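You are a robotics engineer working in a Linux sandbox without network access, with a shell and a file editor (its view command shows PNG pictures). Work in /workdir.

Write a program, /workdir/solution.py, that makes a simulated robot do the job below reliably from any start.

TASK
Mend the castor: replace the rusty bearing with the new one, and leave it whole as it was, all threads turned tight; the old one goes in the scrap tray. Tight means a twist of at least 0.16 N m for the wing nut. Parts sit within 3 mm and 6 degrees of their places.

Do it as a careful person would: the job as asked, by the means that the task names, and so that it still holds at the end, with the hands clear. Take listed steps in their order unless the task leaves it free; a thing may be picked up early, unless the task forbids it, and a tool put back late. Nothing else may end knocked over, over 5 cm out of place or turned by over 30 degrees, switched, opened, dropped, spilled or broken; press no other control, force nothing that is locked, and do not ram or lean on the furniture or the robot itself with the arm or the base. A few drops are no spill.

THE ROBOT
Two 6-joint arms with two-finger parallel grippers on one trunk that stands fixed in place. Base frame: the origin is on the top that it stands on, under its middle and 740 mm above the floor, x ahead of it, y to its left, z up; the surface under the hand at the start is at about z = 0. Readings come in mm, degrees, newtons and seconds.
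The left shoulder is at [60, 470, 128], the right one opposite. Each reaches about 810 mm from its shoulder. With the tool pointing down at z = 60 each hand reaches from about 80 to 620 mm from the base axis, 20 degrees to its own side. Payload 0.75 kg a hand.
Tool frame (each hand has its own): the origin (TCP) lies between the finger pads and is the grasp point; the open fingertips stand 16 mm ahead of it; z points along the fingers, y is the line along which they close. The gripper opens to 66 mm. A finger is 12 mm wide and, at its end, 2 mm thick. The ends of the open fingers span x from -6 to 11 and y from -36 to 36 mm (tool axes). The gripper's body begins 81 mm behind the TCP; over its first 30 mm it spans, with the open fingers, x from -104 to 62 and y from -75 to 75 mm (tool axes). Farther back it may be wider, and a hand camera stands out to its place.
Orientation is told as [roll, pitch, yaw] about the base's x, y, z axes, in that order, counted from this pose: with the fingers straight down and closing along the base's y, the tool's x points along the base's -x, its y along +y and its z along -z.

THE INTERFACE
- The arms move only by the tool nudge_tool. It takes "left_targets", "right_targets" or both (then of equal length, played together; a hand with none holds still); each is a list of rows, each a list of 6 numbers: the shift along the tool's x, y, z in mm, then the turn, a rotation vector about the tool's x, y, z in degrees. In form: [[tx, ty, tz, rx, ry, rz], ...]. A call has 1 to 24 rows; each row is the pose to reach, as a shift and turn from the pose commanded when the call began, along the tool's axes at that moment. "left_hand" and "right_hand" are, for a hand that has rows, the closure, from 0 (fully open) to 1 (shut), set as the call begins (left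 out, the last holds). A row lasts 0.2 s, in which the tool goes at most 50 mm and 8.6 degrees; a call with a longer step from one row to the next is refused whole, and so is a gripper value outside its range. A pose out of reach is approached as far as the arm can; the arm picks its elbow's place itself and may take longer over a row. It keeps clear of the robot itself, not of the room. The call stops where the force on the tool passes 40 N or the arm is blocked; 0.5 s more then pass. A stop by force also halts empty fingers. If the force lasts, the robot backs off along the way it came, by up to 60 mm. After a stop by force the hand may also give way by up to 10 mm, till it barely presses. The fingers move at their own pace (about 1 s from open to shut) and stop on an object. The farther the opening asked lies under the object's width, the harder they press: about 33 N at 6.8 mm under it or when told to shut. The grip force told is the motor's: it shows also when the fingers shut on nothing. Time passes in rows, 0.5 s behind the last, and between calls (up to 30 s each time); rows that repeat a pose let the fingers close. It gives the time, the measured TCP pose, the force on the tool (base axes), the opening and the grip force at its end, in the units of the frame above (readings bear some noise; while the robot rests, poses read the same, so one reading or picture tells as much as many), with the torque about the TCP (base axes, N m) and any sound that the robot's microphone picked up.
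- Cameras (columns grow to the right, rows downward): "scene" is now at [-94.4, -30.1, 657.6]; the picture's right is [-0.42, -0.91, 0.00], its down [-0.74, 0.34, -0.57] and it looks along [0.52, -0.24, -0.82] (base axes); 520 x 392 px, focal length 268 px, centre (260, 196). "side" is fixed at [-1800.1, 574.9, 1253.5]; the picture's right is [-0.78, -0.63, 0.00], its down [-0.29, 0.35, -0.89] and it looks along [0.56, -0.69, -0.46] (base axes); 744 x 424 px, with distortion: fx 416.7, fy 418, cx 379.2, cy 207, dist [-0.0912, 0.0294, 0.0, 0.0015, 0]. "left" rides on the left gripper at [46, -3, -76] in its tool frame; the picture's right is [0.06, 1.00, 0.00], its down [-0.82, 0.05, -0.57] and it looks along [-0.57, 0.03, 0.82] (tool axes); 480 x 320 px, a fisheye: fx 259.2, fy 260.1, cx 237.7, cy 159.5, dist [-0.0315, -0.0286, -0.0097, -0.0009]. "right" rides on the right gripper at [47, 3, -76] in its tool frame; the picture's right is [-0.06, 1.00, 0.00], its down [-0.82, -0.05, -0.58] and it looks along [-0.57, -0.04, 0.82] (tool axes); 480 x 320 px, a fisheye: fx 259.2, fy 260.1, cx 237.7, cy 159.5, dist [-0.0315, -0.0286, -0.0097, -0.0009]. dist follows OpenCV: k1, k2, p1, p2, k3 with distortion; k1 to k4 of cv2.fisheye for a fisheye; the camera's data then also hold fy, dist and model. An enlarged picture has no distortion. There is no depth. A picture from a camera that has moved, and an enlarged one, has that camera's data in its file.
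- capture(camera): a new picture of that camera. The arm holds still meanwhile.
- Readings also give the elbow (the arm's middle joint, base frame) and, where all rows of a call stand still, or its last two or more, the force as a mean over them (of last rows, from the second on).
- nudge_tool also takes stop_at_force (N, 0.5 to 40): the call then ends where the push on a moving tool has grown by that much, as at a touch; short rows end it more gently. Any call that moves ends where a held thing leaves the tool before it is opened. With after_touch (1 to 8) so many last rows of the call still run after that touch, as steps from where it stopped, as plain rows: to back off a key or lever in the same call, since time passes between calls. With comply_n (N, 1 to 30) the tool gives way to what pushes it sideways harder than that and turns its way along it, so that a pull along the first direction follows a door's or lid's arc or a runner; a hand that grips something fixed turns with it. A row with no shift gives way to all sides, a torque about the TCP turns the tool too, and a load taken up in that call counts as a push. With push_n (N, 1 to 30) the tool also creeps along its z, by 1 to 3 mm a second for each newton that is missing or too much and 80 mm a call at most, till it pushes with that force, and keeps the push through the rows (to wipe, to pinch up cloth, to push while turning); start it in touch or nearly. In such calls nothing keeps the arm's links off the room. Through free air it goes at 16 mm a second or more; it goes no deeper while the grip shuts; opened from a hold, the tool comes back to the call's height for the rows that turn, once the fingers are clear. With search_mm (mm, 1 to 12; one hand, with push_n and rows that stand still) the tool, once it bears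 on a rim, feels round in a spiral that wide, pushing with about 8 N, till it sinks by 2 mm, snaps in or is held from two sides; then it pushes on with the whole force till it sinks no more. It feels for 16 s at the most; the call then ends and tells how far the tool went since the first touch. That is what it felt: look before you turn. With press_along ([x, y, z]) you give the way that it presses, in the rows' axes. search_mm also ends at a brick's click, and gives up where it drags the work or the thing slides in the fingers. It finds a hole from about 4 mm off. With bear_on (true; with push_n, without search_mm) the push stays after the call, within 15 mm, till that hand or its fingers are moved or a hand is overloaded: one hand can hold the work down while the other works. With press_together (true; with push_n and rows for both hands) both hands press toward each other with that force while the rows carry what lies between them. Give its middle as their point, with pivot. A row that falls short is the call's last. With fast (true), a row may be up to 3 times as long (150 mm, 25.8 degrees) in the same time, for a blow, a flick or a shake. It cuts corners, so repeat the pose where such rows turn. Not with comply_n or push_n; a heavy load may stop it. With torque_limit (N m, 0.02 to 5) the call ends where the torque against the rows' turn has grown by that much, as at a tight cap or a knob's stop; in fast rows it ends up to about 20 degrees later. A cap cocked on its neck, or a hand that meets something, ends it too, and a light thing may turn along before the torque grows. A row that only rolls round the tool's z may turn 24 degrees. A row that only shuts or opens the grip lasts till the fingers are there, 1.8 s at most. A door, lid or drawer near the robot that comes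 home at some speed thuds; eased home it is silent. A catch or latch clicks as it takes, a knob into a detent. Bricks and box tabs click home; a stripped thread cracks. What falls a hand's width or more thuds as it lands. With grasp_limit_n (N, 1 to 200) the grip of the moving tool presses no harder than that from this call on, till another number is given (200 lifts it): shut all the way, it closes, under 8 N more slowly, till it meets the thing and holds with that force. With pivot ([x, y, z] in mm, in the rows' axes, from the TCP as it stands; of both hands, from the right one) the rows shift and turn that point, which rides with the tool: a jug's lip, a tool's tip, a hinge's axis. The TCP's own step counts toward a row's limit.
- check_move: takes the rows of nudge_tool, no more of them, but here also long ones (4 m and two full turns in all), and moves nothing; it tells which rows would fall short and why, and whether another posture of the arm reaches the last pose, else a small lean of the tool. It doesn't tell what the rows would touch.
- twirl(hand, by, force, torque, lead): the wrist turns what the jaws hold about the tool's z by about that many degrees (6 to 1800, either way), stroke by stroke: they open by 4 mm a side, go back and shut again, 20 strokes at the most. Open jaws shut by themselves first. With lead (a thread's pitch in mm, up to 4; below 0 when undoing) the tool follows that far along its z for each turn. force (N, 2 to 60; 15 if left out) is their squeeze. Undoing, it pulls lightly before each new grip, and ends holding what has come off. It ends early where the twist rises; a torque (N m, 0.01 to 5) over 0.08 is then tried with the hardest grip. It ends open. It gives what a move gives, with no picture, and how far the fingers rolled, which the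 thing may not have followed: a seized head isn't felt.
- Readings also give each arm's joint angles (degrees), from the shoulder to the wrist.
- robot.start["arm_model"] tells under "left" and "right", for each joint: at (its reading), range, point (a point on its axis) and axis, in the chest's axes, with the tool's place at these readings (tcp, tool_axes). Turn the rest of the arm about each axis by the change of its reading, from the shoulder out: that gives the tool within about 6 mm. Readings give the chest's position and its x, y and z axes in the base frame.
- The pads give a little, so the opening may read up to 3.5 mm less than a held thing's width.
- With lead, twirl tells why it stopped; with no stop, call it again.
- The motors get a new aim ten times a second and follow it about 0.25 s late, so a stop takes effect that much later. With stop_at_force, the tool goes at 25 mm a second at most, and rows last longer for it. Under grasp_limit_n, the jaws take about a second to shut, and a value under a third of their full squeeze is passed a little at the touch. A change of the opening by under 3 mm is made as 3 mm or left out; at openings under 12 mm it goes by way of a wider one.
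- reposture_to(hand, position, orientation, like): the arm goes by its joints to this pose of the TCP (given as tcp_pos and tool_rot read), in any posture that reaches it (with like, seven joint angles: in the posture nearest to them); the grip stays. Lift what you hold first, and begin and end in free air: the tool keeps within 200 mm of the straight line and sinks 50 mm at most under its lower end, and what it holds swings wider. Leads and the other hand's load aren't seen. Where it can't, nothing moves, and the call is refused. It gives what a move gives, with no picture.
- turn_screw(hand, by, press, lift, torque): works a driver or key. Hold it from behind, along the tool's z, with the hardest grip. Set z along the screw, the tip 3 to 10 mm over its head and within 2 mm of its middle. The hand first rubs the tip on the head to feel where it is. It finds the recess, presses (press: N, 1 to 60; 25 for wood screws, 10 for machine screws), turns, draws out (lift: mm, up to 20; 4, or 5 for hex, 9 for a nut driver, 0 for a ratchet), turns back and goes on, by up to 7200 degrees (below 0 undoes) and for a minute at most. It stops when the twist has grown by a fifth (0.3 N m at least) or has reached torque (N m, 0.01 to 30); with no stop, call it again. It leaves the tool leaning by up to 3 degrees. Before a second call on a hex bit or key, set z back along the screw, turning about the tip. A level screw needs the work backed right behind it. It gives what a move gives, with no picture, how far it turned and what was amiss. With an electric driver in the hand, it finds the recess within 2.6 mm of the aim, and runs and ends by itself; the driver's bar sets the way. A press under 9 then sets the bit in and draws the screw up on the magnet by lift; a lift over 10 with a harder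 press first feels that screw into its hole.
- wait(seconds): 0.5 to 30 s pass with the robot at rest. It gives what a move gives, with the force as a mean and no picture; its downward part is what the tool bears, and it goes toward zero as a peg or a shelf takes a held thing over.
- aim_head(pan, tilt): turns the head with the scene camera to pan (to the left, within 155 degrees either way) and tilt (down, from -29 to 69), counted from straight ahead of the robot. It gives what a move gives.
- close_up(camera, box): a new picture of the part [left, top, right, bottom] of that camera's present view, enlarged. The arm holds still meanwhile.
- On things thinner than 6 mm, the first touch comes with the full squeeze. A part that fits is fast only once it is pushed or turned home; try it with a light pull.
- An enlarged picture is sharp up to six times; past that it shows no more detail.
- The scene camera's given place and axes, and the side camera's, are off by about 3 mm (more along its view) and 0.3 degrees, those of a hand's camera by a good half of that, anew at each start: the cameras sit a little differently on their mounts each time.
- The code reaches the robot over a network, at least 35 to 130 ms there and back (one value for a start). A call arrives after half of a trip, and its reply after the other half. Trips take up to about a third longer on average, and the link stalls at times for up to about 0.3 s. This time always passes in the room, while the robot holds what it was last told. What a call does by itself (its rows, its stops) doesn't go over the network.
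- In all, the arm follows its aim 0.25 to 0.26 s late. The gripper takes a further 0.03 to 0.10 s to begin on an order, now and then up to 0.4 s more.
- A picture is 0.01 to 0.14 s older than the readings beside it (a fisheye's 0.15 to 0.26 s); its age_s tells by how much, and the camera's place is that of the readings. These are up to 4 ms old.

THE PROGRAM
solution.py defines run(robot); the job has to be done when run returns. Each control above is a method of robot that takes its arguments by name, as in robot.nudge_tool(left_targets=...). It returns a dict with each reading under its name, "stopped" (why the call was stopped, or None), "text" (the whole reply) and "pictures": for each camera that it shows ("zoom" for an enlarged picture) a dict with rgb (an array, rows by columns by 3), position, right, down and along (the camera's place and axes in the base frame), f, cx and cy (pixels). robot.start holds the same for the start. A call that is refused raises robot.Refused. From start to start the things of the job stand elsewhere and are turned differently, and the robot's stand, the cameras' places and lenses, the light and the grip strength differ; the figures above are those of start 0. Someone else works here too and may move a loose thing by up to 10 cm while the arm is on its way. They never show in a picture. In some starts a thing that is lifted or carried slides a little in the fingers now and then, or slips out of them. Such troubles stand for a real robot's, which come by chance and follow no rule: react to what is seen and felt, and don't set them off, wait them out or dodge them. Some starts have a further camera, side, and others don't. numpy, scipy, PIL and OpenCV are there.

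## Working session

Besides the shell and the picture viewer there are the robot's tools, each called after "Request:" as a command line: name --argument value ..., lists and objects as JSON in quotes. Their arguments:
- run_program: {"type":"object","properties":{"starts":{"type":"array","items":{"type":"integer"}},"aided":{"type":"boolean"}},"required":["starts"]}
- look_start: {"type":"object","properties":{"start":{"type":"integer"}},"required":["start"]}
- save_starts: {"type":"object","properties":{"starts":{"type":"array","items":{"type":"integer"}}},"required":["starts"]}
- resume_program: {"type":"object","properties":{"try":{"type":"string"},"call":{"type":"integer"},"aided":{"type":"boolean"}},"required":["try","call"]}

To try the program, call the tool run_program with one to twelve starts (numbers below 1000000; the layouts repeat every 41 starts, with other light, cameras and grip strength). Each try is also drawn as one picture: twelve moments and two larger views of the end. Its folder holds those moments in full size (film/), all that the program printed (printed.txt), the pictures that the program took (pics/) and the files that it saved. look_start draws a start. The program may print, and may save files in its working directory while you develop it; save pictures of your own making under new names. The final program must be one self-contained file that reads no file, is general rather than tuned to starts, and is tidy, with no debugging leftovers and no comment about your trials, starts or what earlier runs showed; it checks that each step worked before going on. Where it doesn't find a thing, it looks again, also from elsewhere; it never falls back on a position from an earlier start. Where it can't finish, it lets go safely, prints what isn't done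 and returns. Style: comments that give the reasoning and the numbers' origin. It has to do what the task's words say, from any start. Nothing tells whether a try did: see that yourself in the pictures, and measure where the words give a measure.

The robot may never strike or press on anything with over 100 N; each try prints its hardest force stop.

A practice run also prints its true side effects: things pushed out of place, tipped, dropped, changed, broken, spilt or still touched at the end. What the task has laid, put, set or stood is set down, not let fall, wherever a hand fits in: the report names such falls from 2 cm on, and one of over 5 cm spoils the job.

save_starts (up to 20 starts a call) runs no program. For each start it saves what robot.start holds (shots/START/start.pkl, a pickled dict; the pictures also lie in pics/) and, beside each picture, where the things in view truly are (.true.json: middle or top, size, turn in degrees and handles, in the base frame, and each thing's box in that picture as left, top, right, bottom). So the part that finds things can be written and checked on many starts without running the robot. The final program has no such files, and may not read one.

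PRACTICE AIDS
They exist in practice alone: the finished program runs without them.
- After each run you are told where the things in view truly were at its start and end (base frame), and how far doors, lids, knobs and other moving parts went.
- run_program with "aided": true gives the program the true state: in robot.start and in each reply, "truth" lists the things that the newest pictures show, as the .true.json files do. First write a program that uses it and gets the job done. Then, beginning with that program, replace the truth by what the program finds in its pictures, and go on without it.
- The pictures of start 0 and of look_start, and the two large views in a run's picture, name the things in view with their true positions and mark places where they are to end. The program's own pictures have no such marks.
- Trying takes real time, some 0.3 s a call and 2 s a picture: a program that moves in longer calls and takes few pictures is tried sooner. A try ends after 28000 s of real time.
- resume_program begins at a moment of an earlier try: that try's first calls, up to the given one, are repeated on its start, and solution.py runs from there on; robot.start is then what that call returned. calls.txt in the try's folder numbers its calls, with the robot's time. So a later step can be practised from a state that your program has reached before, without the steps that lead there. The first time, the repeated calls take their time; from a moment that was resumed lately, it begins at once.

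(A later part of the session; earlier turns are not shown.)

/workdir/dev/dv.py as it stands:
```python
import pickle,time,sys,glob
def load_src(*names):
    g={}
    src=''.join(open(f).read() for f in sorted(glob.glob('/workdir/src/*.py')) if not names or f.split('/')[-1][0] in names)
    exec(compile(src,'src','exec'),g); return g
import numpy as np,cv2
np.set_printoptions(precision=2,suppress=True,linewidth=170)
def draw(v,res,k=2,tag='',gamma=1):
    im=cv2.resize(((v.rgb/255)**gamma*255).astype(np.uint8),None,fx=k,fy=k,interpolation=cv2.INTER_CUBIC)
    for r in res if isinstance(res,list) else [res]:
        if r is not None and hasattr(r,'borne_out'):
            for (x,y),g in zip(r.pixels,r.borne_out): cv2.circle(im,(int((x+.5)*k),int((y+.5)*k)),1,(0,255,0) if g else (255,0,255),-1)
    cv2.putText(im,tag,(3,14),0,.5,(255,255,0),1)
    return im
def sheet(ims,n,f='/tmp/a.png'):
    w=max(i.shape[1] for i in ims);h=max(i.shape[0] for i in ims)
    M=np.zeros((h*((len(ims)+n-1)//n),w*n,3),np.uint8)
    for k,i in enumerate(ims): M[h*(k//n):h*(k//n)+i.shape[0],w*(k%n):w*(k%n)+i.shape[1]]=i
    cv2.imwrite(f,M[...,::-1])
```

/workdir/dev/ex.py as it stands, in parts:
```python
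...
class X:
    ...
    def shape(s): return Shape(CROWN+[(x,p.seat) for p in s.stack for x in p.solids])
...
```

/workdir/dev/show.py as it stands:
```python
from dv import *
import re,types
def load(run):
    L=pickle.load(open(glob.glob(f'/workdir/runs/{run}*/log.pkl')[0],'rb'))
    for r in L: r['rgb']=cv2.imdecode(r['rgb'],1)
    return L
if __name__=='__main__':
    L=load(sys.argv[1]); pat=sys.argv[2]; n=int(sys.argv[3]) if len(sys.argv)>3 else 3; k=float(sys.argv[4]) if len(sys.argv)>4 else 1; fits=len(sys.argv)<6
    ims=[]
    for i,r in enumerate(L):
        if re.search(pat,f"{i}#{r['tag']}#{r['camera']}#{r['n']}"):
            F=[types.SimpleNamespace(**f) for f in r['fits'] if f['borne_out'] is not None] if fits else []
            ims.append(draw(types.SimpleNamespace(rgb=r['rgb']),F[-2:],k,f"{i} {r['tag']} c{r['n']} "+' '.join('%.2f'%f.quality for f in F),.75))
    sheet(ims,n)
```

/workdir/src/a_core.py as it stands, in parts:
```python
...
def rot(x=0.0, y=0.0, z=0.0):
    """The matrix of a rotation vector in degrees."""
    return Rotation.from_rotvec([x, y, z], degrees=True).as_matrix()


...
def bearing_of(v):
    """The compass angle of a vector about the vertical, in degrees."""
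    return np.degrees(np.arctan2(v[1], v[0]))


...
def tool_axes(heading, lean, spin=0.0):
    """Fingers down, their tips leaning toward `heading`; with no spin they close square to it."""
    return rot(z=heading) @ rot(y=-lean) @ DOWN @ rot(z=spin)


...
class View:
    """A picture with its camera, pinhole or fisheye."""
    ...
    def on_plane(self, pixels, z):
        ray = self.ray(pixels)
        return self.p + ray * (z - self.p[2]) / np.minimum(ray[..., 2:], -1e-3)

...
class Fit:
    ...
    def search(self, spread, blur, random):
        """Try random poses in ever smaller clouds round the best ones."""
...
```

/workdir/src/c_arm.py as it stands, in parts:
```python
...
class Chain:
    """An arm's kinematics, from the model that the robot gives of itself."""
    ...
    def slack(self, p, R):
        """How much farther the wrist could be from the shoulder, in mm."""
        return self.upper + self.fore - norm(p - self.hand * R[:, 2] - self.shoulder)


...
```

Request:
run_program --starts '[31,30]' --aided true

```text
start 31: the program ran to its end; ended at 23 s after 18 calls; force stops 0; side effects: none; picture: runs/026_start31/film.png
truly, at the start (base frame, mm): new bearing middle [436.0, 76.0, 5.0], turned 11.0 degrees; top race middle [350.0, 70.0, 141.0], turned -90.0 degrees; dust cover middle [350.0, 70.0, 151.0], turned -90.0 degrees; steel sleeve middle [350.0, 70.0, 172.0], turned -90.0 degrees; red bumper middle [350.0, 70.0, 168.0], turned -90.0 degrees; thick washer middle [350.0, 70.0, 190.0], turned -90.0 degrees; wing nut middle [350.0, 70.0, 206.0], turned -90.0 degrees; rusty bearing middle [350.0, 70.0, 133.0], turned -90.0 degrees; castor scrap top [290.0, -212.0, 4.0], turned 103.0 degrees; letter o tile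 middle [320.0, 515.0, 29.0], turned -90.0 degrees; rupee tile middle [235.0, 515.0, 29.0], turned -90.0 degrees; figure nine tile middle [320.0, 585.0, 29.0], turned -90.0 degrees; letter y tile middle [235.0, 585.0, 29.0], turned -90.0 degrees; figure one tile middle [405.0, 585.0, 29.0], turned -90.0 degrees; tile stand middle [320.0, 585.0, 8.0], turned -90.0 degrees; letter i tile middle [320.0, 655.0, 29.0], turned -90.0 degrees
truly, at the end (base frame, mm): new bearing middle [436.0, 76.0, 5.0], turned 11.0 degrees; top race middle [350.0, 70.0, 141.0], turned -90.0 degrees; dust cover middle [350.0, 70.0, 151.0], turned -90.0 degrees; steel sleeve middle [350.0, 70.0, 172.0], turned -90.0 degrees; red bumper middle [350.0, 70.0, 168.0], turned -90.0 degrees; thick washer middle [350.0, 70.0, 190.0], turned -90.0 degrees; wing nut middle [350.0, 70.0, 206.0], turned -90.0 degrees; rusty bearing middle [350.0, 70.0, 133.0], turned -90.0 degrees; castor scrap top [290.0, -212.0, 4.0], turned 103.0 degrees; letter o tile middle [320.0, 515.0, 29.0], turned -90.0 degrees; valve ball middle [410.0, -650.0, 44.0], turned -90.0 degrees; green pump head middle [277.0, -660.0, 14.0], turned -90.0 degrees; rupee tile middle [235.0, 515.0, 29.0], turned -90.0 degrees; leaflet middle [529.0, -262.0, 133.0], turned -82.0 degrees; figure one tile middle [405.0, 585.0, 29.0], turned -90.0 degrees; pump spring middle [410.0, -705.0, 34.0], turned -90.0 degrees
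[520 392] [520 392] [123.1 141. ] [395.9 281.5] 305.86971082472354 299.98191612162225 199.82262134202918 [[-175.0, 175.0], [-104.0, 70.0], [2.0, 178.0], [-175.0, 175.0], [-105.0, 126.0], [-175.0, 175.0]]

start 30: the program ran to its end; ended at 25 s after 18 calls; force stops 0; side effects: none; picture: runs/026_start30/film.png
truly, at the start (base frame, mm): new bearing middle [496.0, 33.0, 5.0], turned 175.0 degrees; top race middle [350.0, 70.0, 141.0], turned -90.0 degrees; dust cover middle [350.0, 70.0, 151.0], turned -90.0 degrees; red bumper middle [350.0, 70.0, 168.0], turned -90.0 degrees; thick washer middle [350.0, 70.0, 190.0], turned -90.0 degrees; wing nut middle [350.0, 70.0, 206.0], turned -90.0 degrees; rusty bearing middle [350.0, 70.0, 133.0], turned -90.0 degrees; castor scrap top [218.0, -66.0, 4.0], turned 42.0 degrees; green pump head middle [277.0, -660.0, 14.0], turned -90.0 degrees; leaflet middle [531.0, -303.0, 133.0], turned -109.0 degrees; pump spring middle [410.0, -705.0, 34.0], turned -90.0 degrees; screw collar middle [290.0, -745.0, 14.0], turned -90.0 degrees; draining block middle [410.0, -735.0, 20.0], turned -90.0 degrees; pump plunger middle [410.0, -760.0, 41.0], turned -90.0 degrees; scrap tray middle [218.0, -66.0, 14.0], turned 42.0 degrees
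truly, at the end (base frame, mm): new bearing middle [496.0, 33.0, 5.0], turned 175.0 degrees; top race middle [350.0, 70.0, 141.0], turned -90.0 degrees; dust cover middle [350.0, 70.0, 151.0], turned -90.0 degrees; steel sleeve middle [350.0, 70.0, 172.0], turned -90.0 degrees; red bumper middle [350.0, 70.0, 168.0], turned -90.0 degrees; thick washer middle [350.0, 70.0, 190.0], turned -90.0 degrees; wing nut middle [350.0, 70.0, 206.0], turned -90.0 degrees; rusty bearing middle [350.0, 70.0, 133.0], turned -90.0 degrees; castor scrap top [218.0, -66.0, 4.0], turned 42.0 degrees; letter o tile middle [320.0, 515.0, 29.0], turned -90.0 degrees; green pump head middle [277.0, -660.0, 14.0], turned -90.0 degrees; leaflet middle [531.0, -303.0, 133.0], turned -109.0 degrees; rupee tile middle [235.0, 515.0, 29.0], turned -90.0 degrees; scrap tray middle [218.0, -66.0, 14.0], turned 42.0 degrees; figure one tile middle [405.0, 585.0, 29.0], turned -90.0 degrees; pump spring middle [410.0, -705.0, 34.0], turned -90.0 degrees
[520 392] [520 392] [133.1 145.4] [385.9 275.6] 305.84809955270276 300.0389308073204 199.7425593107287 [[-175.0, 175.0], [-104.0, 70.0], [2.0, 178.0], [-175.0, 175.0], [-105.0, 126.0], [-175.0, 175.0]]
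```

```bash
cd /workdir/dev; python show.py 026_start31 '.' 3 1
```

```text
(no output)
```

View /tmp/a.png

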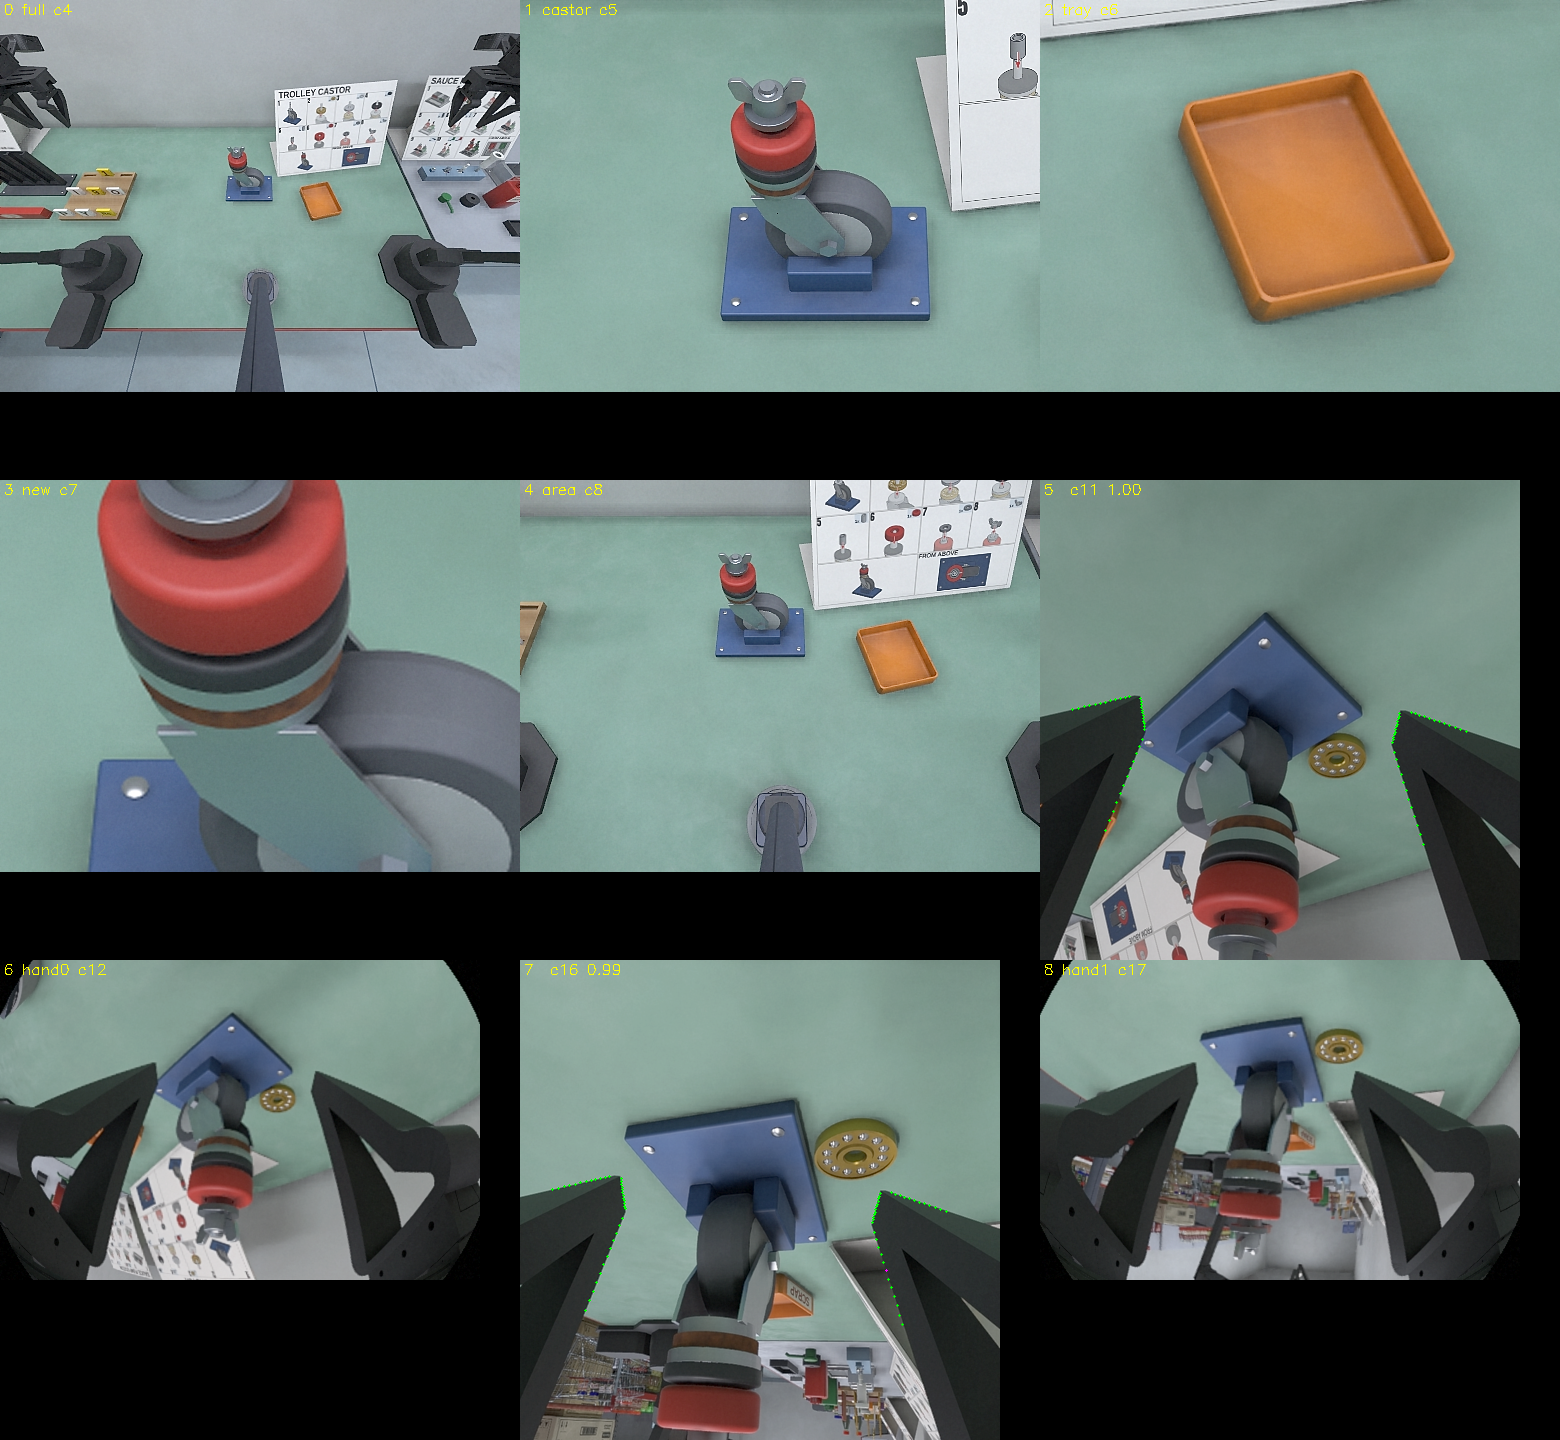

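```bash
cd /workdir/dev; cat refine.py | head -20; cat > /tmp/m.py <<'EOF'
import sys; sys.path.insert(0,'/workdir/dev')
from show import *
globals().update(load_src('a','b','c'))
def mkview(r):
    v=View.__new__(View); v.rgb=r['rgb']; v.size=np.array(v.rgb.shape[1::-1]); v.p=r.get('p',r['p0']).copy(); v.R=r.get('R',r['R0']).copy(); v.f=r['f']; v.c=r['c']; v.dist=r['dist']; v.blockers=[]; v.gradients={}; return v
L=load('026_start31'); v=mkview(L[1]); C=np.r_[350,70,0.]
print('stem top',v.on_plane([249,88],212)-C)
print('plate',v.on_plane([[211,208],[406,208],[409,313],[202,313]],9)-C, v.on_plane([[202,320],[409,320]],0)-C)
print('chock foot',v.on_plane([[269,291],[352,291]],9)-C)
for z in(30,35,40): print('chock top',z,v.on_plane([[268,273],[352,273],[268,258]],z)-C)
v=mkview(L[2]); T=np.r_[290,-212,0]
print('tray',(v.on_plane([[141,102],[322,68],[416,259],[224,299]],28)-T)@rot(z=103))
c=Chain(*[pickle.load(open('/workdir/shots/1/start.pkl','rb'))['arm_model']['left'],np.r_[0,0,128.],np.eye(3)])
print(c.shoulder)
for P in([350,20],[400,70],[350,70]):
    print(P,[[round(c.slack(np.r_[P,z],tool_axes(bearing_of(np.r_[P,0]-c.shoulder),l))) for l in(0,3,6,15)] for z in(212,223,236,260)])
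EOF
python /tmp/m.py
```

```text
from dv import *
from show import load
G=load_src('a','b','c'); globals().update(G)
import re
def mkview(r):
    v=View(dict(rgb=r['rgb'],position=r.get('p',r['p0']),right=r.get('R',r['R0'])[:,0],down=r.get('R',r['R0'])[:,1],along=r.get('R',r['R0'])[:,2],f=r['f'][0],fy=r['f'][1],cx=r['c'][0]+.5,cy=r['c'][1]+.5,dist=r['dist'],model='fisheye' if r['dist'] is not None else None))
    if r['camera']!='scene':
        st=r['st'];sd=r['camera']; p=np.array(st[sd+'_tcp_pos']); R=Rotation.from_euler('xyz',st[sd+'_tool_rot'],degrees=True).as_matrix()@DOWN
        sk=v.R@r['R0'].T; v.tool=(v.p-sk@(r['p0']-p+R@np.array([-.6,-.2,3.8])),sk@R)
        v.blockers.append(blocker(Shape([(Fingers(st[sd+'_finger_gap']),0)]),*v.tool,v))
    return v
def solve(items,sig,rounds=4):
    """items: [view, list of (solid,z), p, R, yawfree, occluder item or None]; sig: solid -> (n,2) prior sd"""
    solids=list(sig); off=np.cumsum([0]+[s.outline.size for s in solids]); start=np.concatenate([s.outline.ravel() for s in solids]); sd=np.concatenate([np.array(sig[s],float).ravel() for s in solids])+1e-4
    for it in range(rounds):
        cur=np.concatenate([s.outline.ravel() for s in solids]); H=np.diag(sd**-2); g=(start-cur)/sd**2; Q=[]
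        for I in items:
            v,S,p,R,yaw,occ=I[:6]
            if occ is not None: v.blockers.append(blocker(Shape(occ[1]),occ[2],occ[3],v))
            f=Fit(v,Shape(S),p,R,2 if it==0 else 1,[1,1,yaw],[0,0,np.mean([z for _,z in S])]); I[2],I[3]=f.p,f.R; I[6:]=[f]; Q.append(f.quality)
stem top [ -5.23  -2.17 212.  ]
plate [[  52.08   53.56    9.  ]
 [  52.04 -115.93    9.  ]
 [ -54.37 -115.13    9.  ]
 [ -54.33   52.25    9.  ]] [[ -55.59   53.38    0.  ]
 [ -55.63 -115.55    0.  ]]
chock foot [[-33.29  -0.93   9.  ]
 [-33.31 -69.03   9.  ]]
chock top 30 [[-29.46  -1.55  30.  ]
 [-29.48 -69.06  30.  ]
 [-14.87  -0.85  30.  ]]
chock top 35 [[-32.76  -2.1   35.  ]
 [-32.78 -69.06  35.  ]
 [-18.29  -1.4   35.  ]]
chock top 40 [[-36.06  -2.65  40.  ]
 [-36.08 -69.07  40.  ]
 [-21.71  -1.96  40.  ]]
tray [[ 54.37 -63.27  28.  ]
 [-54.66 -62.39  28.  ]
 [-54.14  64.57  28.  ]
 [ 52.52  63.84  28.  ]]
[ 60. 470. 128.]
[350, 20] [[0, 9, 19, 49], [-5, 4, 14, 43], [-12, -2, 7, 36], [-24, -15, -6, 23]]
[400, 70] [[9, 18, 28, 58], [4, 13, 23, 52], [-3, 7, 16, 45], [-15, -6, 3, 32]]
[350, 70] [[36, 45, 55, 84], [31, 40, 49, 78], [24, 33, 42, 71], [11, 20, 29, 57]]
```

```bash
cd /workdir/dev; ls ../runs | tr '\n' ' '; cat > /tmp/m.py <<'EOF'
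import sys; sys.path.insert(0,'/workdir/dev')
from show import *
ims=[]
def tint(rgb):
    l=np.log(cv2.GaussianBlur(rgb.astype(np.float32),(0,0),1.2)+6); return np.dstack([l[...,0]-l[...,1],l[...,2]-l[...,1],l.mean(2)])
for run,pat in(('026_start30','area|hand'),('024','find|near|left|over'),('017','left|over')):
    L=load(run)
    for r in L:
        if re.search(pat,r['tag']):
            t=tint(r['rgb']); g=(t[...,0]<-.12)&(t[...,1]<.05)&(t[...,1]>-.25); m=np.median(t[g],0)
            print(run,r['tag'],m,np.percentile(t[g]-m,[2,98],axis=0).ravel())
            d=np.hypot(*(t-m)[...,:2].transpose(2,0,1)); 
            a=cv2.resize(r['rgb'],(240,240)); b=cv2.resize(cv2.applyColorMap(np.clip(d/.3*255,0,255).astype(np.uint8),cv2.COLORMAP_JET)[...,::-1],(240,240)); ims.append(np.hstack([a,b]))
sheet(ims[:15],3)
EOF
python /tmp/m.py
```

```text
004_start1 005_start1 006_start1 007_start1 008_start0 008_start1 009_start0 009_start1 009_start42 009_start83 010_start1 011_start1 012_start1 013_start1 014_start1 015_start1 016_start1 017_start1 018_start1 019_start1 020_start1 021_start1 022_start1 023_start1 024_start1 025_start10 025_start30 025_start31 026_start30 026_start31 026_start30 area [-0.28 -0.08  5.  ] [-0.02 -0.02 -0.32  0.06  0.03  0.06]
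026_start30 hand0 [-0.29 -0.05  4.88] [-0.03 -0.02 -2.11  0.16  0.09  0.14]
026_start30 hand1 [-0.28 -0.05  4.93] [-0.04 -0.02 -1.95  0.16  0.09  0.15]
024 over rusty bearing [-0.3  -0.06  4.62] [-0.02 -0.01 -1.83  0.15  0.08  0.28]
024 left rusty bearing [-0.3  -0.06  4.63] [-0.02 -0.02 -1.66  0.13  0.08  0.3 ]
024 find new bearing [-0.3  -0.06  4.58] [-0.02 -0.02 -1.65  0.14  0.08  0.27]
024 near new bearing [-0.3  -0.06  4.48] [-0.02 -0.02 -1.58  0.15  0.08  0.43]
024 find top race [-0.31 -0.07  4.65] [-0.02 -0.01 -1.64  0.15  0.09  0.25]
024 near top race [-0.31 -0.06  4.47] [-0.03 -0.02 -1.57  0.14  0.09  0.3 ]
024 find dust cover [-0.3  -0.06  4.73] [-0.02 -0.01 -1.78  0.12  0.08  0.21]
024 near dust cover [-0.3  -0.06  4.43] [-0.03 -0.02 -1.61  0.1   0.09  0.42]
024 gate on dust cover [-0.3  -0.06  4.73] [-0.03 -0.02 -1.85  0.14  0.1   0.18]
024 poised dust cover [-0.29 -0.06  4.71] [-0.03 -0.02 -1.93  0.14  0.1   0.18]
024 poised dust cover [-0.29 -0.06  4.72] [-0.03 -0.02 -1.93  0.14  0.1   0.18]
024 entered dust cover [-0.29 -0.06  4.76] [-0.03 -0.02 -1.96  0.15  0.1   0.16]
024 seated dust cover [-0.29 -0.05  4.59] [-0.04 -0.02 -1.88  0.16  0.09  0.34]
024 done dust cover [-0.3  -0.06  4.75] [-0.03 -0.02 -1.81  0.16  0.1   0.13]
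024 find steel sleeve [-0.31 -0.07  4.64] [-0.02 -0.01 -1.66  0.16  0.09  0.23]
024 near steel sleeve [-0.31 -0.07  4.59] [-0.03 -0.02 -1.59  0.14  0.08  0.25]
024 find red bumper [-0.3  -0.06  4.7 ] [-0.02 -0.02 -1.7   0.16  0.08  0.23]
024 near red bumper [-0.3  -0.06  4.55] [-0.03 -0.02 -1.69  0.15  0.06  0.28]
024 find thick washer [-0.3  -0.06  4.8 ] [-0.02 -0.01 -1.64  0.13  0.08  0.18]
024 near thick washer [-0.31 -0.06  4.41] [-0.03 -0.02 -1.62  0.12  0.08  0.44]
024 find wing nut [-0.3  -0.06  4.66] [-0.02 -0.02 -1.46  0.11  0.09  0.22]
024 near wing nut [-0.3  -0.06  4.62] [-0.03 -0.02 -1.6   0.13  0.08  0.29]
017 over wing nut [-0.3  -0.05  4.7 ] [-0.02 -0.02 -1.87  0.15  0.09  0.23]
017 left wing nut [-0.3  -0.06  4.64] [-0.02 -0.01 -1.5   0.11  0.08  0.23]
017 over thick washer [-0.3  -0.06  4.65] [-0.03 -0.02 -1.88  0.16  0.1   0.23]
017 left thick washer [-0.3  -0.06  4.72] [-0.02 -0.01 -1.71  0.11  0.08  0.24]
017 over red bumper [-0.31 -0.07  4.66] [-0.02 -0.02 -1.89  0.18  0.08  0.18]
017 left red bumper [-0.3  -0.06  4.69] [-0.02 -0.02 -1.71  0.16  0.08  0.22]
017 over steel sleeve [-0.3  -0.07  4.59] [-0.04 -0.02 -1.76  0.16  0.09  0.25]
017 left steel sleeve [-0.31 -0.07  4.66] [-0.02 -0.01 -1.67  0.15  0.08  0.21]
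017 gate dust cover [-0.3  -0.06  4.78] [-0.03 -0.02 -1.79  0.17  0.1   0.13]
017 above dust cover [-0.3  -0.06  4.74] [-0.03 -0.02 -1.87  0.15  0.1   0.16]
017 gripped dust cover [-0.29 -0.06  4.69] [-0.03 -0.02 -1.82  0.15  0.1   0.23]
017 lifted dust cover [-0.3  -0.06  4.66] [-0.03 -0.02 -1.88  0.14  0.1   0.17]
017 over dust cover [-0.3  -0.06  4.61] [-0.03 -0.02 -1.82  0.14  0.1   0.28]
017 down dust cover [-0.3  -0.05  4.38] [-0.03 -0.02 -1.64  0.11  0.09  0.51]
017 left dust cover [-0.3  -0.06  4.57] [-0.02 -0.02 -1.77  0.1   0.08  0.24]
017 over top race [-0.31 -0.06  4.56] [-0.04 -0.02 -1.74  0.17  0.1   0.24]
017 left top race [-0.31 -0.07  4.59] [-0.02 -0.01 -1.63  0.15  0.09  0.27]
017 over rusty bearing [-0.29 -0.06  4.64] [-0.03 -0.02 -1.9   0.16  0.09  0.29]
017 left rusty bearing [-0.3  -0.06  4.59] [-0.02 -0.01 -1.63  0.1   0.08  0.32]
```

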